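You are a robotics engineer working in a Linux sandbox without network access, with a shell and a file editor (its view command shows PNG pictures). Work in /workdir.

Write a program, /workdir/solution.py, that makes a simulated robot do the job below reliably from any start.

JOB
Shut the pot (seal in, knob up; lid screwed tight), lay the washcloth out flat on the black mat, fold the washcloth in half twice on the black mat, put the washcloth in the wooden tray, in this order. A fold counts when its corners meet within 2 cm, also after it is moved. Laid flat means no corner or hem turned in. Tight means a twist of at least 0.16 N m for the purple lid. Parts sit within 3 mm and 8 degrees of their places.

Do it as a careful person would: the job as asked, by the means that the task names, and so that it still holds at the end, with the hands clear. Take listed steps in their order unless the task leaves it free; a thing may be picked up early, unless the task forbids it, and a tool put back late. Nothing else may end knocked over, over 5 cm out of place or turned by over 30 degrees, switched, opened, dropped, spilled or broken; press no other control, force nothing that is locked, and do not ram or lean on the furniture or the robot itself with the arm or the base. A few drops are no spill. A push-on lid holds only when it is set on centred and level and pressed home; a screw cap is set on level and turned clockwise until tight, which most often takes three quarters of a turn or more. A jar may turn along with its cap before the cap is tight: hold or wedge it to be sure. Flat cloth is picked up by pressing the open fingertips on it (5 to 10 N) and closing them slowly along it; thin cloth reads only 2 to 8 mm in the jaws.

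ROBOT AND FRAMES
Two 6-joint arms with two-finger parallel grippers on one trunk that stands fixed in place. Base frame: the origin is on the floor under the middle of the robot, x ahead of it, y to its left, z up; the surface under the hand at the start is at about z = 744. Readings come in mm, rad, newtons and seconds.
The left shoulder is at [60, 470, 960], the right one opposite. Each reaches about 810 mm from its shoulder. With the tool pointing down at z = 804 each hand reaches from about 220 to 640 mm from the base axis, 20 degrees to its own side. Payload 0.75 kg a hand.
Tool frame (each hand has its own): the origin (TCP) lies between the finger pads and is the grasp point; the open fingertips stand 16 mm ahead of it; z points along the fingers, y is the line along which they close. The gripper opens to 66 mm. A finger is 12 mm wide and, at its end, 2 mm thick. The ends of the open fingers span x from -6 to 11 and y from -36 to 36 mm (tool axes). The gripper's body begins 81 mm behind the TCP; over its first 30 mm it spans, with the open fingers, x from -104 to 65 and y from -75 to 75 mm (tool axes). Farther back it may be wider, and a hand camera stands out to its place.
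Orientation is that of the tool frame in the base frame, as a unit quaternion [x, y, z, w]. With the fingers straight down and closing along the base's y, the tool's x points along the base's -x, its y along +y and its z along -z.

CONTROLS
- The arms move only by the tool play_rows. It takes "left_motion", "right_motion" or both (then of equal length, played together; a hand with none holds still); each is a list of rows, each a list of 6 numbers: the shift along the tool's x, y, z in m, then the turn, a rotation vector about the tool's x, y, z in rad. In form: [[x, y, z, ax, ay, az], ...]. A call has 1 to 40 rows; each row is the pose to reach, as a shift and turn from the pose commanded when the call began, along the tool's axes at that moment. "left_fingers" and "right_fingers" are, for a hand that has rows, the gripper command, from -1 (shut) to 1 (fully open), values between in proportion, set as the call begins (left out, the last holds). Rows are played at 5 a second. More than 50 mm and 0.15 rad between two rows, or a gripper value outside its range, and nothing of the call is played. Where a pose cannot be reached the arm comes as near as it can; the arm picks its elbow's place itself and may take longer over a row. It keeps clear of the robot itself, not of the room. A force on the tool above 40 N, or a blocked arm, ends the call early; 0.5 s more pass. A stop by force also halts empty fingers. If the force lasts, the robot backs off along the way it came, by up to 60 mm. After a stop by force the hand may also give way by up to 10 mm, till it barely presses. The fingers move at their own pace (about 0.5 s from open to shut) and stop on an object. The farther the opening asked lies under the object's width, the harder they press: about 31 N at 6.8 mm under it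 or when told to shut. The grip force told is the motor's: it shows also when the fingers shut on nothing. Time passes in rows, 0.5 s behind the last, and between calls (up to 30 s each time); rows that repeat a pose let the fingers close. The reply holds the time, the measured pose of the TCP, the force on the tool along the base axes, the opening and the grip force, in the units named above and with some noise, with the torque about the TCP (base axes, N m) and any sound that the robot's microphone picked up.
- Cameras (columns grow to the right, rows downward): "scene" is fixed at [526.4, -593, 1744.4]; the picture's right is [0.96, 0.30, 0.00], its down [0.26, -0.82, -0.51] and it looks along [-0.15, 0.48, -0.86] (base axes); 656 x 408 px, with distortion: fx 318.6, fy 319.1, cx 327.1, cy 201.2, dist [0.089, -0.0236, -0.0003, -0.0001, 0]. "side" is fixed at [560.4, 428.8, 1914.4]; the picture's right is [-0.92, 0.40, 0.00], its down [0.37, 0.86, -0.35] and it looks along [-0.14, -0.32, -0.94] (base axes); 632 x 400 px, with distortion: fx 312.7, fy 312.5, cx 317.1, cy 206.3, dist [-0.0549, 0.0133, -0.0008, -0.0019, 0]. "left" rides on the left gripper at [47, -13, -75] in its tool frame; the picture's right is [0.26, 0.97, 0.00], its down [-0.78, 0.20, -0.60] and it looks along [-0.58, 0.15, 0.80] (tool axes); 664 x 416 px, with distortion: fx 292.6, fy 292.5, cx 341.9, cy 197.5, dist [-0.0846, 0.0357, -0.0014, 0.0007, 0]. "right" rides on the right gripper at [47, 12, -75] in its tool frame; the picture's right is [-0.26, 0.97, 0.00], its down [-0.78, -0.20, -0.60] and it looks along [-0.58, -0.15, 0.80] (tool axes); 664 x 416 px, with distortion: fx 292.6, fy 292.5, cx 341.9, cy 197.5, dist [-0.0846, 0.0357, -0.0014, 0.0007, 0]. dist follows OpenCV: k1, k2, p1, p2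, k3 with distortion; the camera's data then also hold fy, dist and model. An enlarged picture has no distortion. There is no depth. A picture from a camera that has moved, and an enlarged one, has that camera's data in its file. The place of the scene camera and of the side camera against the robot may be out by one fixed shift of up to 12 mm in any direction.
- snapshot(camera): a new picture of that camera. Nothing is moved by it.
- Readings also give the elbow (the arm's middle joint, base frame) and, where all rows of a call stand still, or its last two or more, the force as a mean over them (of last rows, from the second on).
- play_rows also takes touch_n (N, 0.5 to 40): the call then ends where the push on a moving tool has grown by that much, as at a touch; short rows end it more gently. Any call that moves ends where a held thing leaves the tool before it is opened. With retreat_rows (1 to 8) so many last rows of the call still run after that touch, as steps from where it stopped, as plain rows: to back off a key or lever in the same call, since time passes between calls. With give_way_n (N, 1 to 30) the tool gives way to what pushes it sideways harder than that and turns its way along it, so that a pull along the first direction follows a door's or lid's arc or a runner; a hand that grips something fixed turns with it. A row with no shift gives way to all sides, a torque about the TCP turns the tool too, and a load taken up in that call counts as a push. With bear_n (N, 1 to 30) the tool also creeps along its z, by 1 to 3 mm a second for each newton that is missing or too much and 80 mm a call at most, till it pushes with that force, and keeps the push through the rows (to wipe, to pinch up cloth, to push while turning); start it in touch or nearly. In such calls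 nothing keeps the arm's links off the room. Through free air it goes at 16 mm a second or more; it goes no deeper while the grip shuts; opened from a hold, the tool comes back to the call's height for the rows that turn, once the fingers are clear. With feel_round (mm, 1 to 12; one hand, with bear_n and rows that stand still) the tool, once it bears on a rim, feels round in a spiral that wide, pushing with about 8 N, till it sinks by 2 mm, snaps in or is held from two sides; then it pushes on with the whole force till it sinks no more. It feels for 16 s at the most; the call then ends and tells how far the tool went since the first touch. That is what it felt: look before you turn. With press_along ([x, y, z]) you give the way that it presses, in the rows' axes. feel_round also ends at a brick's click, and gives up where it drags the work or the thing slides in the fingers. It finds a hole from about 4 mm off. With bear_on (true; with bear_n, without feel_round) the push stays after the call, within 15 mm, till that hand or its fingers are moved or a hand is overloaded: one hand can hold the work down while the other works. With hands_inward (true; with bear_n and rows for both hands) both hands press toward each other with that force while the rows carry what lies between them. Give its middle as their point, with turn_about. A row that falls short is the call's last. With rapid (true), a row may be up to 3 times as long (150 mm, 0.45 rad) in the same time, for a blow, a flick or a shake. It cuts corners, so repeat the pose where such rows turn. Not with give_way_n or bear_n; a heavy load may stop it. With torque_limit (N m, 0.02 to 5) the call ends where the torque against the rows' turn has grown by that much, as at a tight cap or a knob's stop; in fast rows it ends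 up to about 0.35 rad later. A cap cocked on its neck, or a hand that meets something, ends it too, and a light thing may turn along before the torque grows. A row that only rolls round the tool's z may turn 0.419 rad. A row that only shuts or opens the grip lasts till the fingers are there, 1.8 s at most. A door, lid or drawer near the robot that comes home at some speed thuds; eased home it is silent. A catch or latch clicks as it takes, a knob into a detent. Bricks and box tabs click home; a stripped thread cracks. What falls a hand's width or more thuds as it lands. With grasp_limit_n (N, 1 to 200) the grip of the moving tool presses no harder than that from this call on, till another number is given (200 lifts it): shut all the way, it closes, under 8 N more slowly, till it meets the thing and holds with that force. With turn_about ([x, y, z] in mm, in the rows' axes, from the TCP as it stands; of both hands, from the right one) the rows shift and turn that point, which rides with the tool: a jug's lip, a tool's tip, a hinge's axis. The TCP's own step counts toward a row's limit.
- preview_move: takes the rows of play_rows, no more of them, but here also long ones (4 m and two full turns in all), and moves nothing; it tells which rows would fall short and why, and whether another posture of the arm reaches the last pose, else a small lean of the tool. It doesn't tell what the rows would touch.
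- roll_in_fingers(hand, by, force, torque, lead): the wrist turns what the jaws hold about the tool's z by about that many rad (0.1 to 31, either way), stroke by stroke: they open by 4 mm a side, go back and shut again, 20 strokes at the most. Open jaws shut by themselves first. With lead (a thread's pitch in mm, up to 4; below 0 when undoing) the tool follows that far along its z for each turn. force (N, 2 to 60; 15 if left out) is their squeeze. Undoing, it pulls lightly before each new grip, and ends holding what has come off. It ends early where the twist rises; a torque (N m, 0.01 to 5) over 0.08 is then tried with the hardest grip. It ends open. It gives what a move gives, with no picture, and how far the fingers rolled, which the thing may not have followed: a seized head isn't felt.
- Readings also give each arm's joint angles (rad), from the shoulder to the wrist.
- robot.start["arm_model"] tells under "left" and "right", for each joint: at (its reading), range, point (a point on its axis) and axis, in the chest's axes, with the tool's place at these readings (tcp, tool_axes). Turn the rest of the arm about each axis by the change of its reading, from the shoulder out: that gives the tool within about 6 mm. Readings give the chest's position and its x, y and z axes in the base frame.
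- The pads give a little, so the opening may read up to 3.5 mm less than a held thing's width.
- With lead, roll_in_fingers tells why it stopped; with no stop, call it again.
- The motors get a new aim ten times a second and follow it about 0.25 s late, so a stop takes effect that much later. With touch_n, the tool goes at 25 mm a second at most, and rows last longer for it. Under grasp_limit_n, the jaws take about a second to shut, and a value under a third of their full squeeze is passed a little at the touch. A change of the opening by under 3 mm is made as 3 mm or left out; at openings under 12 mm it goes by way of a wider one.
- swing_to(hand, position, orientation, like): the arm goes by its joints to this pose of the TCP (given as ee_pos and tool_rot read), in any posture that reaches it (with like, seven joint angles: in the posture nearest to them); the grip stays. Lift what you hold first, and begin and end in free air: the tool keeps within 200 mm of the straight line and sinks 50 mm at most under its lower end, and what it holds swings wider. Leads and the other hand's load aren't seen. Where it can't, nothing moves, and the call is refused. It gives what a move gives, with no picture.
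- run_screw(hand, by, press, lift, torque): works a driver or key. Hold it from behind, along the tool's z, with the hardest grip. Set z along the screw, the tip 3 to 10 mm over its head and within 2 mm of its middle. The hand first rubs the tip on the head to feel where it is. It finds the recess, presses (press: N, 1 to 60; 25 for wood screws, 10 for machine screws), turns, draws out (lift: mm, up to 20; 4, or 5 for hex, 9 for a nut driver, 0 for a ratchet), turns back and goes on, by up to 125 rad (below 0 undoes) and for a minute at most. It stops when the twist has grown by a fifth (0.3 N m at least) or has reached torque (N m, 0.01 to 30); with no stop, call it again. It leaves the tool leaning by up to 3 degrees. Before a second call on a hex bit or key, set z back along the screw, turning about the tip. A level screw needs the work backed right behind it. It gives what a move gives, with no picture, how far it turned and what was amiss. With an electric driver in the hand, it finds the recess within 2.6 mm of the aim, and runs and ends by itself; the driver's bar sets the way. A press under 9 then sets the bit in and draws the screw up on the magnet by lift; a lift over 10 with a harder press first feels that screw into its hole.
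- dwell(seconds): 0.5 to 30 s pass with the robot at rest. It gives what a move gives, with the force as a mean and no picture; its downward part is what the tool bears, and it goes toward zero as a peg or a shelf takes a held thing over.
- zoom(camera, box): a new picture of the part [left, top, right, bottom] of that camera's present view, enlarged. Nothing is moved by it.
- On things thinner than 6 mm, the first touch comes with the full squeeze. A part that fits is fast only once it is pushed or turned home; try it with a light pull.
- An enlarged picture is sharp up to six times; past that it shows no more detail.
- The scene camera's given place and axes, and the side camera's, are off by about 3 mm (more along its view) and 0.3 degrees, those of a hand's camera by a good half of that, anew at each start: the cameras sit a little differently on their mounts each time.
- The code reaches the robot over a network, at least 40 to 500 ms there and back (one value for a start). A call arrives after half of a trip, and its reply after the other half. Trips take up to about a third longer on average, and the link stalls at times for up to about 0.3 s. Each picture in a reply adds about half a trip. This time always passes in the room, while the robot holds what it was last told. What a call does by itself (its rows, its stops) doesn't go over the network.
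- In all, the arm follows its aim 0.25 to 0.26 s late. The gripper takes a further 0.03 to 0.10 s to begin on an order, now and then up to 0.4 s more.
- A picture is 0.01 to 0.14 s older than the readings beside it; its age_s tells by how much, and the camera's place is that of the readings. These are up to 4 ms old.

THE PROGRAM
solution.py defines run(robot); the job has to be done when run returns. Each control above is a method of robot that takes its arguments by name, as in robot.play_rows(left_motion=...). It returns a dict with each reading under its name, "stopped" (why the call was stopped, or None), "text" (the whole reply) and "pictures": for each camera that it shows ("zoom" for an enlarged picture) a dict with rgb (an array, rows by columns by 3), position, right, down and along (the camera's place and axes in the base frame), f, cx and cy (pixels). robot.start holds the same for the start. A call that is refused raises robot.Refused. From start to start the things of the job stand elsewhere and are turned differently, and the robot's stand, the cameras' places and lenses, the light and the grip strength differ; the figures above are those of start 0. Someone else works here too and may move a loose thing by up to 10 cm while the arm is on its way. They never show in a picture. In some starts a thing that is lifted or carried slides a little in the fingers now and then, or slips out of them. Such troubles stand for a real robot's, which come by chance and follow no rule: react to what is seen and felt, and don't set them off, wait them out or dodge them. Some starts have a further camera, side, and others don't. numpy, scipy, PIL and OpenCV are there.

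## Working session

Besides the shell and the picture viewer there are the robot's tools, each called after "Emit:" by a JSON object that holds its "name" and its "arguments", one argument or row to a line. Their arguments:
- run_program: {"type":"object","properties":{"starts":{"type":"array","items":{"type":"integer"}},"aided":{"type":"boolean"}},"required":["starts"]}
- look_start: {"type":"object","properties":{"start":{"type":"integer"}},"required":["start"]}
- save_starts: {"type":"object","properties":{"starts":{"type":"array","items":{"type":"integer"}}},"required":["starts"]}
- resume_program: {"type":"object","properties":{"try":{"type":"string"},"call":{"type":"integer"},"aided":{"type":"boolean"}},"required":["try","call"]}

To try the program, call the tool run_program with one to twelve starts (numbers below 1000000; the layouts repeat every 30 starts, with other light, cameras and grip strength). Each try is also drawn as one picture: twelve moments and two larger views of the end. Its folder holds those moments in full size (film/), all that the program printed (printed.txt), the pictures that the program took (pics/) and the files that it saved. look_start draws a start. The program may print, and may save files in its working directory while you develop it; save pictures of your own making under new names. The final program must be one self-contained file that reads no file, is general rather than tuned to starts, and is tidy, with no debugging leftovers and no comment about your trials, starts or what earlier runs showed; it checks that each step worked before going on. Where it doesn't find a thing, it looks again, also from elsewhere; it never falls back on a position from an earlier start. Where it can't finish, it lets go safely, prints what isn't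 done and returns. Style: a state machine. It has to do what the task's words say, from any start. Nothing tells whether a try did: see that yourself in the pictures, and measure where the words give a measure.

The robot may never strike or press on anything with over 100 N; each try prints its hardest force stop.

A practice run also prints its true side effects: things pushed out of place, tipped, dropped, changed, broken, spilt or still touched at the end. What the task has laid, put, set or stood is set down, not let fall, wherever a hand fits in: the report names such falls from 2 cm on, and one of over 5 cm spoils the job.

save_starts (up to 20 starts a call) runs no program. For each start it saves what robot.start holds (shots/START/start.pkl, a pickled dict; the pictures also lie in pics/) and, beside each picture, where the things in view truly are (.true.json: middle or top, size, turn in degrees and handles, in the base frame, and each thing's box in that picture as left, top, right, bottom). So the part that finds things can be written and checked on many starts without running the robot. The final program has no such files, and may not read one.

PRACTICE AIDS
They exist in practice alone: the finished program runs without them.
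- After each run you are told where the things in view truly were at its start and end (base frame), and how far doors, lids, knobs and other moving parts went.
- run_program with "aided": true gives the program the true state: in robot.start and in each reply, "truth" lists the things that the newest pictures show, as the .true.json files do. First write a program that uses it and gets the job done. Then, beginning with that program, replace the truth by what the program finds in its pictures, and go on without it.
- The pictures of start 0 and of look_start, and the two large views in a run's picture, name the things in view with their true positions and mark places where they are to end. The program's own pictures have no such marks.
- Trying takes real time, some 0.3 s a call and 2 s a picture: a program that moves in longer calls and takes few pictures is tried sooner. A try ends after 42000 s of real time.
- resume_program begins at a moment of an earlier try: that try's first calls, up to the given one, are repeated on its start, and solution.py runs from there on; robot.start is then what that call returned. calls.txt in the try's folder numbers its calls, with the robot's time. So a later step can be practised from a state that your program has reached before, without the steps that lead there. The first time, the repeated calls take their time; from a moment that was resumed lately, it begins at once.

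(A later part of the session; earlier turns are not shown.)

```bash
cd /workdir; cat src/dev.py; cat mk build lg
```

```text
import pickle, time, io, traceback  # DEV
np.set_printoptions(precision=1, suppress=True, linewidth=220)  # DEV
_DEV = dict(calls=0, t=0.0, truth={}, f=None, quiet=False, t0=time.time())  # DEV
TRUTH = _DEV['truth']  # DEV
def log(*a):  # DEV
    if _DEV['quiet']: print(*a); return  # DEV
    if _DEV['f'] is None: _DEV['f'] = open('log.txt', 'w')  # DEV
    a = [round(float(x), 2) if isinstance(x, (float, np.floating)) else x for x in a]  # DEV
    print('[%d %.0fs]' % (_DEV['calls'], _DEV['t']), *a, file=_DEV['f'], flush=True)  # DEV
def note_reply(control, args, r):  # DEV
    _DEV['reply'] = r; _DEV['calls'] += 1; _DEV['t'] = r.get('time', _DEV['t'])  # DEV
    for t in r.get('truth') or []: TRUTH[t['name']] = t  # DEV
    if r.get('stopped'): log('   stopped:', r['stopped'])  # DEV
    extra = {k: v for k, v in r.items() if not (k in ('stopped', 'text', 'time', 'truth', 'pictures', 'taken', 'arm_model', 'stops so far') or k.startswith(('left_', 'right_', 'chest')) or 'joints allow' in k or 'of its own' in k)}  # DEV
    if extra: log('   told:', extra)  # DEV
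def note_picture(camera, p):  # DEV
    d = {k: v for k, v in vars(p).items() if k not in ('rgb', 'colour', 'hidden')}  # DEV
    d = {k: (v.p, v.R) if isinstance(v, Pose) else v for k, v in d.items()}  # DEV
    p.number = _DEV['calls']  # DEV
    _DEV.setdefault('pics', {})[_DEV['calls']] = dict(d, camera=camera, truth=dict(TRUTH), rgb=cv2.imencode('.png', p.rgb)[1] if _DEV.get('keep') else None, hidden=cv2.imencode('.png', (p.hidden > .5).astype(np.uint8))[1] if _DEV.get('keep') else None)  # DEV
def keep(name, value):  # DEV
    pickle.dump(value, open(name + '.pkl', 'wb'))  # DEV
def dump(name, rgb):  # DEV
    if not _DEV['quiet']: cv2.imwrite('d%03d_%s.jpg' % (_DEV['calls'], name), np.nan_to_num(rgb).astype(np.uint8)[..., ::-1])  # DEV
def finish_dev():  # DEV
    keep('pics', _DEV.get('pics', {})); keep('lags', _DEV.get('lags', [])); log('real seconds', time.time() - _DEV['t0'])  # DEV
def checkpoint(name, thing):  # DEV
    import copyreg  # DEV
    class P(pickle.Pickler):  # DEV
        def persistent_id(self, o):  # DEV
            if o is _DEV.get('robot'): return 'robot'  # DEV
            if isinstance(o, type) and globals().get(o.__name__) is o and o.__module__ == Pose.__module__: return o.__name__  # DEV
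    P(open('ck_%s.pkl' % name, 'wb')).dump((thing, _DEV['calls'], dict(TRUTH))); log('checkpoint', name)  # DEV
def restore(path):  # DEV
    class U(pickle.Unpickler):  # DEV
        def persistent_load(self, i): return _DEV.get('robot') if i == 'robot' else globals()[i]  # DEV
    thing, _DEV['calls'], t = U(open(path, 'rb')).load(); TRUTH.update(t)  # DEV
    return thing  # DEV
def dump_view(v, pictures, seen, z):  # DEV
    plan = v.plan; ims = [np.nan_to_num(plan.draw(p, z, p.rgb.astype(np.float32))) * (0.4 + 0.6 * s[..., None]) for p, s in zip(pictures, seen)]  # DEV
    ims = [np.ascontiguousarray(i.astype(np.uint8)) for i in ims]  # DEV
    if v.found:  # DEV
        for im in ims:  # DEV
            cv2.polylines(im, [plan.cell(v.outline).round().astype(np.int32)], True, (255, 0, 0), 1)  # DEV
            for c in v.corners + v.true_corners:  # DEV
                q = plan.cell(c.place).astype(int).tolist(); cv2.circle(im, q, 4, (0, 255, 0) if c.score > .45 else (255, 0, 255), 1)  # DEV
                cv2.putText(im, '%.1f' % c.score, (q[0] + 5, q[1]), 0, .35, (255, 255, 255))  # DEV
        x = plan.cell(v.outline); a = np.maximum(x.min(0).astype(int) - 30, 0); b = x.max(0).astype(int) + 30  # DEV
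        ims = [i[a[1]:b[1], a[0]:b[0]] for i in ims]  # DEV
        log('view area %.2f' % (v.area / 90000), [(c.place.round().astype(int).tolist(), int(np.degrees(c.angle)), round(float(c.score), 1), c.hems) for c in v.true_corners])  # DEV
    v.image = np.hstack(ims); dump('view', v.image)  # DEV
def dump_round(part, picture, foot):  # DEV
    im = picture.rgb.copy()  # DEV
    for r, h in part.circles:  # DEV
        for q in picture.project(foot + r * part.RING + h * UP)[::2]: cv2.circle(im, tuple(q.round().astype(int).tolist()), 1, (0, 255, 0), -1)  # DEV
    _DEV['round'] = im; dump(part.name.replace(' ', '_'), im)  # DEV
def note_lag(arm, lag, end, path, bad):  # DEV
    e = np.linalg.lstsq(arm.jacobian(arm.reading), arm.reading.twist_to(end), rcond=None)[0]  # DEV
    _DEV.setdefault('lags', []).append(dict(n=_DEV['calls'], arm=arm.name, old=arm.lag, new=lag, e=e, rows=len(path), rest=sum(p is path[-1] for p in path) - 1, bad=bool(bad) or bool(arm.strain.any()), p=arm.reading.p, q=_DEV['reply'].get(arm.name + '_joint angles')))  # DEV
PARAMS = {}; F = dict()  # DEV
class Halt(Exception): pass  # DEV
def true_corners(rig): return np.array(TRUTH['washcloth']['own_corners']) + rig.off  # DEV
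def note_mat(rig, mat): rig.off = np.r_[mat.centre - TRUTH['black mat']['top'][:2], 0] if 'black mat' in TRUTH else np.zeros(3); log('mat', mat.centre, np.degrees(mat.yaw), 'off', rig.off)  # DEV
def corner_error(rig, p):  # DEV
    if 'washcloth' not in TRUTH: return None  # DEV
    d = p - true_corners(rig)[:, :2]; return d[np.argmin(np.linalg.norm(d, axis=1))]  # DEV
def hang_truth(rig, tip):  # DEV
    if 'washcloth' in TRUTH: c = true_corners(rig); return 'true', round(tip[2] - c[:, 2].min()), 'held at', np.sort(np.linalg.norm(c - tip, axis=1)).round()  # DEV
def log_cloth(rig, look=False):  # DEV
    if 'washcloth' not in TRUTH: return  # DEV
    if look: show_hands(rig, 'end', 90)  # DEV
    c = true_corners(rig); t = TRUTH['washcloth']; d = np.linalg.norm(c[:, None] - c, axis=2)  # DEV
    line = ('cloth', (c - [0, 0, MAT_Z]).round(0).astype(int).tolist(), 'open', t['lies_open'], 'top', t['top_z'] - MAT_Z, 'pairs %.0f all %.0f' % (min(max(d[0, 1], d[2, 3]), max(d[0, 3], d[1, 2])), d.max()))  # DEV
    if line != _DEV.get('line'): log(*line)  # DEV
    _DEV['line'] = line  # DEV
def show_hands(rig, name, half):  # DEV
    if not PARAMS.get('peek'): return  # DEV
    box = np.array([a.pose.tip + [x * half, y * half * .5, z] for a in rig.arms for x in (-1, 1) for y in (-1, 1) for z in (MAT_Z - a.pose.tip[2], 0)])  # DEV
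    dump(name, rig.look_at('scene', box).rgb)  # DEV
def peek(rig, arms):  # DEV
    if not PARAMS.get('peek'): return  # DEV
    ims = []  # DEV
    for a in arms:  # DEV
        box = np.array([a.pose.tip + a.pose.R @ [x * 20, y * 32, 0] for x in (-1, 1) for y in (-1, 1)]); ims.append(cv2.resize(rig.look_at(a.name, box).rgb, (332, 208)))  # DEV
    dump('peek', np.hstack(ims)); log_cloth(rig)  # DEV
def rel(rig, what):  # DEV
    if 'washcloth' not in TRUTH or not PARAMS.get('peek'): return  # DEV
    rig.look('scene', [300, 180, 360, 220]); c = true_corners(rig) - [0, 0, MAT_Z]  # DEV
    if not hasattr(rig, 'order') or what == 'flat':  # DEV
        if what != 'flat': return  # DEV
        m = c.mean(0); rig.order = [int(np.argmax((c - m)[:, :2] @ d)) for d in ([1, -1], [-1, -1], [-1, 1], [1, 1])]  # DEV
    c = c[rig.order]; r = lambda v: str(v.round().astype(int).tolist()).replace(' ', ''); d = np.linalg.norm(c[:, None] - c, axis=2)  # DEV
    if what == 'flat' or d[0, 1] < 80: log('REL', what, *(rig.order if what == 'flat' else ()), 'BR', r(c[0]), 'TR-BR', r(c[1] - c[0]), 'BL', r(c[3]), 'TL-BL', r(c[2] - c[3]), *(('BL-BR', r(c[3] - c[0]), 'ALL %.1f' % d.max(), 'xy %.1f' % np.linalg.norm(c[:, None, :2] - c[:, :2], axis=2).max()) if d.max() < 100 else ()))  # DEV
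def shots(rig, name, places, half=45):  # DEV
    if not PARAMS.get('peek'): return  # DEV
    boxes = [np.array([[p[0] + a * half, p[1] + b * half, z] for a in (-1, 1) for b in (-1, 1) for z in (744, 770)]) for p in places]  # DEV
    dump(name, np.hstack([cv2.resize(rig.look_at('scene', box).rgb[:, 120:540], (250, 247)) for box in boxes]))  # DEV
def corner_shots(cloth, cameras, z):  # DEV
    rig = cloth.rig; c = cloth.sheet.far_left; box = at_height(Plan(c.place + 45 * c.inward, 70, 10).xy.reshape(-1, 2), z)  # DEV
    ps = [rig.look_at(camera, box) for camera in cameras]; log('CORNER', [p.number for p in ps], c.place, z)  # DEV
def enter_state(job, state):  # DEV
    log('STATE', state, job.entered[state] + 1)  # DEV
    if state in ('look_into_pot', 'press_seal', 'set_lid_on', 'turn_lid') or (state == 'find_cloth' and not job.entered[state]):  # DEV
        for n in ('body butter pot', 'white seal', 'purple lid'):  # DEV
            if n in TRUTH: t = TRUTH[n]; log('  T', n[-4:], t.get('centre'), 'yaw', t.get('yaw'), 'tilt', t.get('tilt'), t.get('foot_top_z'))  # DEV
    if state in PARAMS.get('halt_at', ()) and _DEV.get('begun') or _DEV['t'] - _DEV['t_first'] > PARAMS.get('halt_time', 1e9): raise Halt(state)  # DEV
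    _DEV['begun'] = True  # DEV
    if PARAMS.get('checkpoints') and state not in ('survey', 'look_into_pot', 'press_seal'): ck(job, state)  # DEV
def ck(job, state):  # DEV
    r = job.rig.call('dwell', seconds=0.5); name = '%03d_%s' % (_DEV['calls'], state); checkpoint(name, (job, state))  # DEV
    open('ck.idx', 'a').write(repr((name, r['time'], list(r['left_ee_pos']) + list(r['right_ee_pos']))) + '\n')  # DEV
def note_trouble(job, state, trouble):  # DEV
    log('TROUBLE', state, trouble)  # DEV
    if PARAMS.get('peek'): dump('trouble', job.rig.look('scene').rgb); log_cloth(job.rig)  # DEV
    if state in PARAMS.get('halt_trouble', ()): raise Halt(state)  # DEV
def skip_pot(job):  # DEV
    job.cloth = ClothWork(job.rig, job.pot.mat, np.array(TRUTH['body butter pot']['centre']) + job.rig.off); return 'find_cloth'  # DEV
def variant():  # DEV
    import glob, os  # DEV
    Q = eval(open('/workdir/queue.txt').read())  # DEV
    n = len(set(os.path.basename(d)[:3] for d in glob.glob('/workdir/runs/*') if os.path.basename(d)[:3] >= Q[0] and os.path.exists(d + '/log.txt') and os.path.realpath(d) != os.path.realpath('.')))  # DEV
    log('VAR', n, Q[1 + n]); return Q[1 + n]  # DEV
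def dev_run(robot):  # DEV
    import glob, os  # DEV
    _DEV['robot'] = robot; _DEV['keep'] = PARAMS.get('keep', True); s = robot.start; _DEV['t_first'] = s.get('time', 0)  # DEV
    try:  # DEV
        if s.get('time', 0) < 1:  # DEV
            note_reply('start', {}, s); _DEV['calls'] = 0; job, state = Job(robot), 'survey'  # DEV
        else:  # DEV
            here = np.r_[s['left_ee_pos'], s['right_ee_pos']]  # DEV
            found = [(abs(t - s['time']) + np.abs(here - p).max(), os.path.dirname(f) + '/ck_%s.pkl' % n) for f in glob.glob('/workdir/runs/*/ck.idx') for n, t, p in map(eval, open(f))]  # DEV
            job, state = restore(min(found)[1]); _DEV['t'] = s['time']; log('resumed', min(found))  # DEV
        if job.cloth is not None: job.cloth.misses = 0  # DEV
        if PARAMS.get('queue'): PARAMS.update(variant())  # DEV
        for k, v in PARAMS.items():  # DEV
            if k in F: F[k] = v  # DEV
            if '.' in k: setattr(globals()[k.split('.')[0]], k.split('.')[1], v)  # DEV
        if 'experiment' in globals(): return experiment(job)  # DEV
        job.run(PARAMS.get('state', state)); log('END steps', job.steps_done)  # DEV
    except Halt as h: log('HALT', h)  # DEV
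    except Exception: log(traceback.format_exc()); print('EXC')  # DEV
    finally: finish_dev()  # DEV
#!/bin/bash
# dev build: mk 'key=value, ...' [extra files]
cd /workdir; P="$1"; shift
(cat src/10_geometry.py src/dev.py src/[2-9]*.py "$@"; echo "PARAMS.update(dict($P))  # DEV") > solution.py; python3 -m py_compile solution.py
#!/bin/bash
# final build
cd /workdir; cat src/[1-9]*.py | grep -v '# DEV$' > solution.py; python3 -m py_compile solution.py; wc -l solution.py
#!/bin/bash
# lg RUNDIR... : short log ; X=extra pattern to drop, G=pattern to keep
cd /workdir; for r in "$@"; do for d in runs/$r*/; do echo "== $d"; grep -v "view area\|variant\|checkp\|calibrate\|told: {'stopped\|  T \|${X:-zzzz}" $d/log.txt -h | grep "${G:-.}" | cut -c1-${W:-190} | awk '{k=$0; sub(/^\[[^]]*\] /,"",k); if(k!=p)print; p=k}'; done; done
```

```bash
cd /workdir && cat src/60_clothview.py src/55_pot.py
```

```text
CLOTH_SIDE = 296.0
CLOTH_THICKNESS = 1.5
CLOTH_Z = MAT_Z + CLOTH_THICKNESS
FIRST_STRIPE, STRIPE_PITCH = 30.0, 60.0


def yellowness(colour):
    return -0.5 * colour[..., 0] + 2 * colour[..., 1]


def cloth_masks(colour, step):
    """Where a plan shows cloth, and where it shows the cloth's white stripes."""
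    blue, green, light = np.nan_to_num(colour).transpose(2, 0, 1)
    yellow = cv2.morphologyEx(np.uint8((yellowness(colour) > 0.62) & (green > 0.11) & (light > -1.25)), cv2.MORPH_OPEN, disc(2 / step))
    total, weight = (cv2.GaussianBlur(np.float32(image), (0, 0), 6 / step) for image in (light * yellow, yellow))
    shaded = (np.abs(blue + 0.53) < 0.1) & (green > -0.02) & (light > total / (weight + 1e-6) - 0.3)
    white = ((light > -0.05) & (blue < -0.2) & ~is_wood(colour)) | shaded
    white &= cv2.dilate(yellow, disc(12 / step)) > 0
    cloth = cv2.morphologyEx(yellow | white, cv2.MORPH_CLOSE, disc(7 / step))
    return cv2.morphologyEx(cloth, cv2.MORPH_OPEN, disc(2 / step)) > 0, (cloth > 0) & (yellow == 0)


def fit_line(points):
    """A point on the line, its direction from the first point to the last, and the largest miss."""
    middle = points.mean(axis=0)
    direction = np.linalg.svd(points - middle)[2][0]
    direction = direction * np.sign(direction @ (points[-1] - points[0]) + 1e-9)
    return middle, direction, np.abs((points - middle) @ across(direction)).max()


def crossing(a, along_a, b, along_b):
    return a + along_a * ((b - a) @ across(along_b)) / (along_a @ across(along_b) + 1e-9)


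class Spot:
    """A place on a straight stretch of the cloth's rim, and the way into the cloth from there."""

    def __init__(self, place, inward):
        self.place, self.inward = place, inward

    @staticmethod
    def between(first, second):
        """The middle of the side that runs anticlockwise from one corner to the other."""
        return Spot((first.place + second.place) / 2, across(unit(second.place - first.place)))

    def seen_in(self, view):
        """This spot, shifted in or out to where the rim lies in another view; None if that is not there."""
        offsets = view.outline[view.clear] - self.place
        depths = (offsets @ self.inward)[np.abs(offsets @ across(self.inward)) < 45]
        depths = depths[np.abs(depths) < 22]
        return Spot(self.place + np.median(depths) * self.inward, self.inward) if len(depths) > 8 else None


class Edge(Spot):
    """A place on the cloth's outline."""

    def __init__(self, view, index):
        super().__init__(view.along(index, 0), across(unit(view.along(index, 16) - view.along(index, -16))))

    def seen_in(self, view):
        """The same edge in another view; None if it is not there."""
        distances = np.linalg.norm(view.outline - self.place, axis=1)
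        edges = (Edge(view, index) for index in np.argsort(distances) if view.clear[index] and distances[index] < 22)
        return next((edge for edge in edges if edge.inward @ self.inward > 0.7), None)


class Corner:
    """A sharp bend of the cloth's outline.

    Its score tells how much it is like a flat corner of the hem, striped which leg the stripes run along,
    and gap how much of its tip is missing."""

    def __init__(self, view, index, span=np.arange(6, 35, 2)):
        lines = [fit_line(view.along(index, way * span)) for way in (1, -1)]
        self.view, self.index = view, index
        self.legs = np.array([line[1] for line in lines])
        self.angle = np.arccos(np.clip(self.legs[0] @ self.legs[1], -1, 1))
        self.inward = unit(self.legs.sum(axis=0))
        self.place = crossing(*lines[0][:2], *lines[1][:2])
        self.gap = float(np.linalg.norm(view.outline - self.place, axis=1).min())
        if self.gap > 25:
            self.place, self.gap = view.outline[index], 25.0
        self.hems = [view.straight_run(index, way) for way in (1, -1)]
        square = abs(self.angle - np.pi / 2) < 0.35 and max(line[2] for line in lines) < 4
        patterns = [self.pattern(view, *legs) for legs in (self.legs, self.legs[::-1])]
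        self.score = max(patterns) if square else 0.0
        self.striped = int(np.argmax(patterns))

    def seen_in(self, view):
        """The nearest corner like this one in another view, a true one if there is any; None if the cloth is gone."""
        for corners in (view.true_corners, view.corners):
            near = [c for c in corners if length(c.place - self.place) < 32 and c.inward @ self.inward > 0.6]
            if near:
                return min(near, key=lambda corner: length(corner.place - self.place))
        return self if np.linalg.norm(view.outline - self.place, axis=1).min() < 12 else None

    @property
    def tip(self):
        """The spot to scoop it by, across its very end."""
        return Spot(self.place + (self.gap - 6) * (6 < self.gap < 25) * self.inward, self.inward)

    def leg_along(self, way):
        return int(np.argmax(self.legs @ way))

    def beside(self, leg, distance=22.0):
        """The spot on one of its hems, this far from the tip."""
        normal = across(self.legs[leg])
        return Spot(self.place + distance * self.legs[leg], normal * np.sign(normal @ self.inward))

    def pattern(self, view, along, other):
        """The share of a stripe along one hem that is white, less the share of white beside it."""
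        def white(offsets):
            places = self.place + np.arange(6, 43, 4)[:, None, None] * along + np.array(offsets)[:, None] * other
            return view.at(view.stripes, places).mean()

        return max(white(stripe + np.array([-2, 0, 2])) - 2 * white(stripe + np.array([-21, -17, -13, 13, 17]))
                   for stripe in FIRST_STRIPE + np.array([-3, 0, 3]))


class SheetCorner(Corner):
    """The corner that lies farthest in a direction, from the hems' course beside it."""

    def __init__(self, view, direction):
        super().__init__(view, int(np.argmax(view.outline @ direction)), np.arange(16, 71, 2))

    def seen_in(self, view):
        """This corner, shifted to where its hems lie in another view; None if they are not there."""
        offsets, normals, misses = view.outline[view.clear] - self.place, across(self.legs), []
        for leg, normal in zip(self.legs, normals):
            beside = (offsets @ normal)[(np.abs(offsets @ leg - 32) < 16) & (np.abs(offsets @ normal) < 14)]
            if len(beside) < 5:
                return None
            misses.append(np.median(beside))
        shifted = copy(self)
        shifted.place = self.place + np.linalg.lstsq(normals, misses, rcond=0.3)[0]
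        return shifted


class ClothView:
    """The cloth as pictures show it from above: what all of them have as cloth at height z."""

    def __init__(self, plan, pictures, z=CLOTH_Z):
        self.plan = plan
        quiet, _DEV['nodump'] = _DEV.get('nodump'), True  # DEV
        self.parts = [ClothView(plan, [picture], z) for picture in pictures] if len(pictures) > 1 else []
        _DEV['nodump'] = quiet  # DEV
        seen = np.array([plan.draw(picture, z, picture.hidden) < 0.5 for picture in pictures])
        masks, stripes = np.swapaxes([cloth_masks(plan.draw(picture, z), plan.step) for picture in pictures], 0, 1)
        self.stripes = ((stripes & seen).sum(axis=0) / np.maximum(seen.sum(axis=0), 1)).astype(np.float32)
        self.unseen = cv2.dilate((~seen.any(axis=0)).astype(np.float32), disc(4 / plan.step))
        mask = (masks & seen).any(axis=0) & (masks | ~seen).all(axis=0)
        contours = cv2.findContours(mask.astype(np.uint8), cv2.RETR_EXTERNAL, cv2.CHAIN_APPROX_NONE)[0]
        contour = max(contours, key=cv2.contourArea, default=None)
        self.area = 0.0 if contour is None else cv2.contourArea(contour) * plan.step ** 2
        self.found = self.area > 1200
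        self.corners = []
        if self.found:
            self.mask = cv2.drawContours(np.zeros(plan.shape, np.uint8), [contour], -1, 1, -1) > 0
            self.middle = plan.xy[self.mask].mean(axis=0)
            self.trace(plan.place(contour[:, 0]))
            self.corners = [Corner(self, index) for index in self.bends()]
        if not quiet: dump_view(self, pictures, seen, z)  # DEV

    def trace(self, points):
        """The outline, a point every 2 mm, anticlockwise."""
        if (across(points - self.middle) * (np.roll(points, -1, axis=0) - points)).sum() < 0:
            points = points[::-1]
        points = np.mean([np.roll(points, k, axis=0) for k in range(-1, 2)], axis=0)
        run = np.r_[0, np.cumsum(np.linalg.norm(np.diff(points, axis=0, append=points[:1]), axis=1))]
        marks = np.arange(0, run[-1], 2.0)
        self.outline = np.column_stack([np.interp(marks, run[:-1], c, period=run[-1]) for c in points.T])
        self.clear = self.at(self.unseen, self.outline[None])[0] < 0.5

    def at(self, image, places):
        cells = self.plan.cell(places).astype(np.float32)
        return cv2.remap(image, cells[..., 0], cells[..., 1], cv2.INTER_LINEAR, borderMode=cv2.BORDER_REPLICATE)

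    def along(self, index, distance):
        return self.outline[(index + np.round(np.asarray(distance) / 2).astype(int)) % len(self.outline)]

    def bends(self):
        """Where the outline is in clear view and turns outwards most sharply."""
        ahead = unit(np.roll(self.outline, -10, axis=0) - self.outline)
        behind = unit(self.outline - np.roll(self.outline, 10, axis=0))
        bend = np.arctan2((across(behind) * ahead).sum(axis=1), (behind * ahead).sum(axis=1))
        near = range(-10, 11)
        sharpest = bend >= np.max([np.roll(bend, k) for k in near], axis=0)
        return np.flatnonzero(sharpest & (bend > 0.8) & np.all([np.roll(self.clear, k) for k in near], axis=0))

    def straight_run(self, index, way):
        """How far the outline runs on from a corner without a kink."""
        for distance in range(24, int(CLOTH_SIDE), 6):
            first, last = (self.along(index, way * np.array([start, start + 16])) for start in (8, distance))
            if (unit(first[1] - first[0]) @ unit(last[1] - last[0]) < 0.9
                    or not self.clear[(index + way * (distance + 16) // 2) % len(self.clear)]):
                break
        return distance + 6

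    @property
    def true_corners(self):
        """The corners of the hem that show in this view or in one of its pictures, the clearest first."""
        found = []
        for corner in sorted(chain(self.corners, *(part.corners for part in self.parts)), key=lambda c: -c.score):
            if corner.score > 0.45 and all(length(corner.place - other.place) > 20 for other in found):
                found.append(corner)
        return found


class Sheet:
    """The outline taken as a four-sided sheet: its corners anticlockwise from the far left, its sides and its fill."""

    def __init__(self, view):
        angle = wrap(np.radians(cv2.minAreaRect(view.outline.astype(np.float32))[2]), np.pi / 2)
        self.corners = [SheetCorner(view, heading(angle + (2 * k + 1) * np.pi / 4)) for k in range(4)]
        self.far_left, self.near_left, self.near_right, self.far_right = self.corners
        self.places = np.array([corner.place for corner in self.corners])
        self.middle, self.turn = self.places.mean(axis=0), angle
        self.sides = np.linalg.norm(self.places - np.roll(self.places, -1, axis=0), axis=1)
        self.fill = view.area / max(cv2.contourArea(self.places.astype(np.float32)), 1.0)
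        self.gaps = np.array([corner.gap for corner in self.corners])
        self.shown = view.clear.mean()
        log("sheet", self.middle, "sides", self.sides, "fill %.3f" % self.fill, "gaps", self.gaps, "shown", self.shown, "turn", np.degrees(angle), "scores", [round(float(c.score), 1) for c in self.corners])  # DEV

    def measures(self, depth, width, under, over, gap):
        """Whether it is a full rectangle of this depth and width, give or take."""
        misses = self.sides - [depth, width, depth, width]
        return bool(misses.min() > -under and misses.max() < over and abs(self.fill - 1) < 0.05
                    and self.gaps.max() < gap and self.shown > 0.85)


def hanging_length(picture, tip):
    """How far the cloth hangs down from tip; 0 if it does not."""
    step = 2.0
    sideways = at_height(across(unit((tip - picture.pose.p)[:2])), 0.0)
    drops, offsets = np.arange(0, tip[2] - MAT_Z, step), np.arange(-200, 201, step)
    pixels = picture.project(tip - drops[:, None, None] * UP + offsets[:, None] * sideways)
    cloth = cloth_masks(picture.sample(pixels), step)[0]
    labels = cv2.connectedComponents(cloth.astype(np.uint8))[1]
    below = labels[(drops > 20) & (drops < 120)][:, np.abs(offsets) < 50]
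    dump('hang', picture.sample(pixels, picture.rgb.astype(np.float32)) * (0.6 + 0.4 * cloth[..., None]))  # DEV
    if (below > 0).mean() < 0.15:
        return 0.0
    return float(drops[(labels == np.bincount(below[below > 0]).argmax()).any(axis=1)].max())


class PotWork:
    """Finds, carries and fits the pot's parts with the left hand."""

    TRAVEL_Z = TABLE_Z + 105
    # Where to look, from the mat's middle.
    SEARCH = ((-110, 330), (-110, 520), (-110, 140), (90, 330), (90, 520), (90, 140), (-200, 420), (-110, -40))
    # From the TCP to where the camera sees the pot past a held part.
    ASIDE = np.array([28.0, 72.0, 0.0])
    KNOB_WIDTH, KNOB_HEIGHT, SEAL_DEPTH = 12.4, 12.0, 6.0
    LID_WIDTH, LID_DEPTH, THREAD_PITCH = 55.0, 5.0, 4.0
    SPREAD, TIGHT, HARD_PRESS = 38.0, 0.2, 32.5
    ROOM_TO_TURN = 105.0

    def __init__(self, rig, mat):
        self.rig, self.mat, self.arm = rig, mat, rig.left
        self.overviews = []
        self.pot = None
        self.taken_from = None

    def travel(self, pose, opening=None):
        """Up, across above everything on the table, and down to pose."""
        high = [end.shifted(max(0.0, self.TRAVEL_Z - end.tip[2]) * UP) for end in (self.arm.pose, pose)]
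        return self.rig.move({self.arm: [high[0], halfway(self.arm, *high), high[1], pose]}, rest=2,
                             openings=None if opening is None else {self.arm: opening})

    def sightings(self, part):
        """Places where the part seems to stand: first in the pictures at hand, then in new ones."""
        plan, tried = Plan(self.mat.place([30, 280]), [300, 380], 2), []
        for source in self.overviews[::-1][:3] + [self.mat.place(place) for place in self.SEARCH]:
            if not isinstance(source, Picture):
                self.rig.move({self.arm: [lifted(self.arm, 860), watch_pose(self.arm, source, 400)]},
                              speed=200, rest=2, openings={self.arm: FULL_OPENING})
                source = self.rig.look(self.arm.name)
                self.overviews.append(source)
            foot = part.spot(source, plan, tried)
            log("spot", part.name, foot)  # DEV
            if foot is not None:
                tried.append(foot)
                yield foot, source

    def grip_axes(self, part, foot, picture=None):
        """The hand's axes that keep it clear of the walls, and the fingers clear of what the picture shows."""
        around = np.array([[x, side * (part.radius + y), 0.0]
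                           for x in (-12, 0, 12) for y in range(6, 46, 4) for side in (-1, 1)])
        for tilt in (0.0, -0.15, -0.3, -0.45):
            choices = []
            for change in np.arange(-2.4, 2.41, 0.1):
                yaw, cost = self.arm.azimuth(foot) + change, 0.3 * abs(change)
                if picture is not None:
                    colour = picture.sample(picture.project(foot + around @ tool_axes(yaw).T)[None])
                    cost += 4 * (~(is_table(colour) | (colour[..., 2] < -0.3) & ~is_purple(colour))).mean()
                if self.arm.reaches(Pose.with_tip(foot, tool_axes(yaw, tilt))):
                    choices.append((cost, yaw))
            if choices:
                log("grip yaw", np.degrees(min(choices)[1]), "tilt", tilt, "cost", min(choices)[0])  # DEV
                return tool_axes(min(choices)[1], tilt)
        raise Trouble(f"the {part.name} is out of reach")

    def measure(self, part, foot, **options):
        self.close_up = self.rig.look_at(self.arm.name, part.box(foot, 14))
        return part.measure(self.close_up, foot, **options)

    def hover(self, part, known=None):
        """Brings the open hand over the part, trying a known place first; returns the part's exact place."""
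        for foot, picture in chain([] if known is None else [(known, None)], self.sightings(part)):
            above = foot + (part.height + 30) * UP
            if length(self.arm.pose.tip - above) > 12 or self.arm.opening < FULL_OPENING - 5:
                self.travel(Pose.with_tip(above, self.grip_axes(part, foot, picture)), FULL_OPENING)
            foot = self.measure(part, at_height(foot, TABLE_Z), rise=2.0)
            if foot is not None:
                return foot
        raise Trouble(f"the {part.name} was not found")

    def grasp(self, foot, axes, clear_height, grip_height, width):
        """Shuts the fingers on a round thing at grip_height over its foot; returns the foot in the tool frame."""
        arm, rig = self.arm, self.rig
        grip = Pose.with_tip(foot + grip_height * UP, axes)
        above = grip.shifted((clear_height - grip_height + 6) * UP)
        rig.move({arm: [halfway(arm, arm.pose, above.shifted(20 * UP)), above.shifted(20 * UP), above]},
                 speed=100, rest=2, openings={arm: width + 18})
        if rig.settle(arm, grip, 2.0, speed=50) or arm.pose.p[2] - grip.p[2] > 4:
            raise Trouble("the fingers came down on something")
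        rig.shut([arm])
        log("   shut", arm.opening)  # DEV
        if abs(arm.opening + 1.5 - width) > 4:
            raise Trouble("the fingers did not close on the part")
        return arm.pose.R.T @ (foot - arm.pose.p)

    def pick(self, part, grip_height, width):
        held = self.grasp(self.hover(part), self.arm.pose.R, part.height, grip_height, width)
        self.taken_from = self.arm.pose
        return held

    def let_go(self, opening=FULL_OPENING):
        self.rig.ease([self.arm])
        self.rig.still([self.arm], 2, {self.arm: opening})
        self.rig.move({self.arm: self.arm.pose.shifted(42 * UP)}, speed=80, rest=1)
        self.taken_from = None

    def put_back(self):
        """Sets a part that is still in the fingers down where it was taken."""
        if self.taken_from is not None and self.arm.opening > 6:
            self.travel(self.taken_from.shifted(25 * UP))
            self.rig.move({self.arm: self.taken_from}, speed=30, rest=1, touching=True)
        self.let_go(min(FULL_OPENING, self.arm.opening + 12))

    def bring(self, part, held):
        """Carries the held part to just over the pot; returns the pose in which its foot is level with the rim."""
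        arm, rig = self.arm, self.rig
        start = arm.pose.R
        for change in sorted(np.arange(-2.4, 2.41, 0.1), key=abs):
            axes = turn((arm.azimuth(self.pot) + change - bearing(-start[:, 0])) * UP) @ start
            over = Pose(self.pot + (POT.height + 22) * UP - axes @ held, axes)
            aside = over.shifted(-at_height(axes @ self.ASIDE, 0.0))
            if arm.reaches(over.shifted(-40 * UP)) and arm.reaches(aside):
                break
        else:
            raise Trouble("the pot is out of reach")
        if self.travel(aside):
            raise Trouble(f"the {part.name} did not get to the pot")
        foot = self.measure(part, arm.pose.p + arm.pose.R @ held, reach=6.0, rise=6.0, held=True)
        if foot is None:
            raise Trouble(f"the {part.name} does not sit in the fingers")
        log("held", held, arm.pose.R.T @ (foot - arm.pose.p))  # DEV
        held = arm.pose.R.T @ (foot - arm.pose.p)
        pot = self.measure(POT, self.pot)
        if pot is None:
            raise Trouble("the pot has moved")
        self.pot = pot
        level = Pose(pot + POT.height * UP - axes @ held, axes)
        rig.move({arm: [level.shifted(22 * UP), level.shifted(8 * UP)]}, speed=80, rest=2)
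        if rig.settle(arm, level.shifted(3 * UP), speed=40):
            raise Trouble(f"the {part.name} did not get to the pot")
        return level

    def find_open_pot(self):
        """Looks into the pot; True if the seal is not in it."""
        self.pot = self.hover(POT, self.pot)
        return POT.coloured(self.close_up, self.pot, is_butter) > POT.coloured(self.close_up, self.pot, is_white)

    def insert_seal(self):
        level = self.bring(SEAL, self.pick(SEAL, 4.5, self.KNOB_WIDTH))
        seat = level.shifted(-self.SEAL_DEPTH * UP)
        self.rig.move({self.arm: seat}, speed=25, rest=1, touching=True)
        self.rig.press(self.arm, seat, 16)
        self.let_go(24)

    def press_seal(self):
        """Presses on the knob with the shut fingers and so feels whether the seal is home."""
        arm, rig = self.arm, self.rig
        top = self.pot + (POT.height - self.SEAL_DEPTH + self.KNOB_HEIGHT) * UP
        touch = Pose(top - arm.pose.R @ lowest_nip(tilt_of(arm.pose.R)), arm.pose.R)
        rig.move({arm: touch.shifted(12 * UP)}, speed=80, rest=2, openings={arm: 0})
        rig.settle(arm, touch.shifted(6 * UP), 1.8, speed=40)
        rig.press(arm, touch, self.HARD_PRESS)
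        rise = arm.pose.p[2] - touch.p[2]
        log("knob rise", rise)  # DEV
        self.let_go(0)
        if rise > 3.2:
            raise Trouble("the seal is not home")

    def make_room(self):
        """Shifts the pot from a wall that would keep the hand from turning."""
        shift = at_height(np.minimum(self.arm.walls - self.ROOM_TO_TURN - self.pot[:2], 0.0), 0.0)
        if length(shift) > 5:
            self.grasp(self.hover(POT, self.pot), self.arm.pose.R, POT.height + 8, 28.0, self.LID_WIDTH - 1)
            start = self.arm.pose
            self.rig.move({self.arm: [start.shifted(4 * UP), start.shifted(shift + 4 * UP), start.shifted(shift)]},
                          speed=50, rest=2)
            self.let_go()
            self.pot = self.hover(POT, self.pot + shift)

    def set_lid_on(self):
        level = self.bring(LID, self.pick(LID, 6.0, self.LID_WIDTH))
        seat = level.shifted(-self.LID_DEPTH * UP)
        self.rig.move({self.arm: seat}, speed=25, rest=1, touching=True)
        self.rig.press(self.arm, seat, 10)
        log("lid rise", self.arm.pose.p[2] - seat.p[2])  # DEV
        if self.arm.pose.p[2] - seat.p[2] > 2.8:
            raise Trouble("the lid did not go over the neck")
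        self.let_go()

    def free_rolls(self, tip):
        """The longest run of angles from the arm's own heading, clockwise, at which the hand has room."""
        runs = [[]]
        for change in np.arange(2.4, -2.41, -0.12):
            if self.arm.reaches(Pose.with_tip(tip, tool_axes(self.arm.azimuth(tip) + change))):
                runs[-1].append(change)
            else:
                runs.append([])
        if max(map(len, runs)) < 5:
            raise Trouble("there is no room to turn the lid")
        return max(runs, key=len)

    def turn_lid(self):
        """One clockwise stroke with the spread fingertips on the lid, pressing so that the pot stays.

        Returns how far it turned and whether the lid came tight."""
        arm, rig = self.arm, self.rig
        self.pot = self.hover(CAPPED_POT, self.pot)
        top = self.pot + CAPPED_POT.height * UP
        rolls = self.free_rolls(top)
        touch = Pose.with_tip(top, tool_axes(arm.azimuth(top) + rolls[0]))
        above = touch.shifted(25 * UP)
        rig.move({arm: [halfway(arm, arm.pose, above), above]}, openings={arm: self.SPREAD})
        rig.settle(arm, touch.shifted(6 * UP), 1.5, speed=50)
        if rig.press(arm, touch, self.HARD_PRESS):
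            raise Trouble("the fingertips did not come to bear on the lid")
        pushed, first = arm.aim, arm.roll(arm.pose)
        path = [Pose(pushed.p - self.THREAD_PITCH * angle / (2 * np.pi) * UP, pushed.R @ turn(angle * UP))
                for angle in rolls[0] - np.array(rolls[1:])]
        z0 = arm.pose.tip[2]  # DEV
        stopped = rig.play({arm: path}, touching=True, torque_limit=self.TIGHT)
        turned = first - arm.roll(arm.pose)
        log("stroke", np.degrees(turned), arm.force, arm.moment * 100, z0, arm.pose.tip - self.pot)  # DEV
        self.pot = at_height(arm.pose.tip, TABLE_Z)
        self.let_go(self.SPREAD)
        return turned, "torque" in (stopped or "")
```

```bash
cd /workdir && python3 tools/summ.py 168 | cut -c1-230 | head -120
```

```text
168_start10 insert_seal@24 press_seal@42 !the_seal_is_not_home@50 press_seal@56 set_lid_on@63 turn_lid@81 turn_lid@93 STOP@101( the torque grew by the a) t@113 L292 s@128 lay@151 [o0.8 g13] t@163 EMPTY@170 R354 s@186 lay@209 [o0.9
   F1@221 l5.3 r2.5 [p6 g4] F2@242 r2.2 STOP@257( the force on the tool pa) !the_finger_did_not_get_und@257 t@269 R308 s@284 lay@307 [o0.49 g5] t@318 R362 s@333 lay@356 [o0.94 g19] HALT judge_cloth 767s
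168_start13 insert_seal@24 press_seal@46 STOP@49( the force on the tool pa) !the_seal_is_not_home@52 press_seal@58 set_lid_on@64 turn_lid@82 turn_lid@91 STOP@99( the torque grew by the a) t@111 L298 s@126 lay@149 [o0.99 g3] 
   F1@160 l2.8 r2.8 [p6 g3] F2@181 r2.0 l2.2 [A19 g8] stow@225 r1.7 [A24 g10] !the_folds_have_come_apart@251 HALT stow 377s
168_start15 insert_seal@24 press_seal@46 set_lid_on@53 turn_lid@71 turn_lid@82 STOP@92( the torque grew by the a) t@104 L356 s@119 lay@142 [o0.93 g3] lay@162 [o1.0 g5] lay@181 [o1.0 g6] 
   F1@192 l2.7 r2.7 [p8 g5] F2@213 r2.3 l2.3 [A19 g6] stow@257 r4.6 [A55 g15] !the_cloth_does_not_lie_wit@283 HALT stow 558s
168_start16 !the_pot_was_not_found@36 !the_pot_was_not_found@56 !the_pot_was_not_found@76 !the_pot_was_not_found@96 !the_pot_was_not_found@116 !the_pot_was_not_found@136 !the_pot_was_not_found@156 !the_pot_was_not_found@176 !the_p
168_start18 insert_seal@24 press_seal@42 !the_seal_is_not_home@50 press_seal@56 set_lid_on@63 turn_lid@81 turn_lid@93 STOP@101( the torque grew by the a) t@113 L296 s@128 lay@151 [o0.98 g9] lay@170 STOP@172( the held thing left th
168_start19 insert_seal@24 press_seal@42 set_lid_on@51 turn_lid@74 turn_lid@86 STOP@96( the torque grew by the a) t@108 L352 s@123 lay@146 [o1.0 g9] lay@166 [o0.98 g3] EMPTY@183 lay@193 [o0.91 g4] lay@212 [o0.97 g7] t@223 L344 s@2
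168_start20 insert_seal@24 press_seal@44 set_lid_on@53 turn_lid@72 turn_lid@84 STOP@93( the torque grew by the a) t@105 L296 s@120 lay@143 [o0.97 g2] !the_cloth_is_out_of_reach@158 !the_cloth_is_out_of_reach@170 !the_cloth_is_out_
168_start21 insert_seal@24 press_seal@44 set_lid_on@54 turn_lid@75 turn_lid@86 STOP@96( the torque grew by the a) t@108 L318 s@123 lay@146 [o0.83 g5] lay@165 [o0.74 g11] t@176 L346 s@191 lay@214 [o0.99 g3] 
   F1@226 l2.7 r6.5 [p5 g4] F2@247 r2.4 STOP@262( the force on the tool pa) !the_finger_did_not_get_und@262 lay@281 [o0.5 g2] EMPTY@298 lay@308 [o0.52 g6] lay@327 [o0.51 g4] t@338 L238 t@363 L340 s@378 lay@401 [o1.0 g3] 
   F1@412 l6.1 r2.7 [p7 g5] F2@433 r2.4 l2.4 [A14 g6] stow@477 HALT stow 792s
168_start22 insert_seal@24 press_seal@42 set_lid_on@49 turn_lid@72 turn_lid@83 STOP@94( the torque grew by the a) t@106 L308 s@121 lay@144 [o0.94 g9] lay@163 [o0.97 g3] lay@182 [o0.97 g5] lay@201 [o0.99 g8] t@212 STOP@221( the hel
168_start25 !the_pot_was_not_found@36 !the_pot_was_not_found@56 !the_pot_was_not_found@76 !the_pot_was_not_found@96 !the_pot_was_not_found@116 !the_pot_was_not_found@136 !the_pot_was_not_found@156 !the_pot_was_not_found@176 !the_p
168_start4 insert_seal@24 press_seal@46 set_lid_on@56 turn_lid@75 turn_lid@87 STOP@96( the torque grew by the a) t@108 L268 t@133 R256 t@158 R326 s@173 lay@196 [o0.82 g3] lay@215 [o0.97 g10] !from_close_by_the_cloth_do@229 !from_c
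   F1@356 l2.4 r2.7 [p9 g6] F2@377 r2.1 l3.9 [A26 g10] stow@421 HALT stow 807s
168_start7 insert_seal@24 !the_seal_was_not_found@45 insert_seal@51 press_seal@72 set_lid_on@83 turn_lid@103 STOP@115( the force on the tool pa) turn_lid@118 STOP@128( the torque grew by the a) t@140 L280 t@165 R334 s@180 EMPTY@18
   F1@223 l2.9 r2.9 [p6 g6] F2@244 r2.2 l2.5 [A30 g5] stow@288 r3.6 [A28 g8] END steps 4 505s
```

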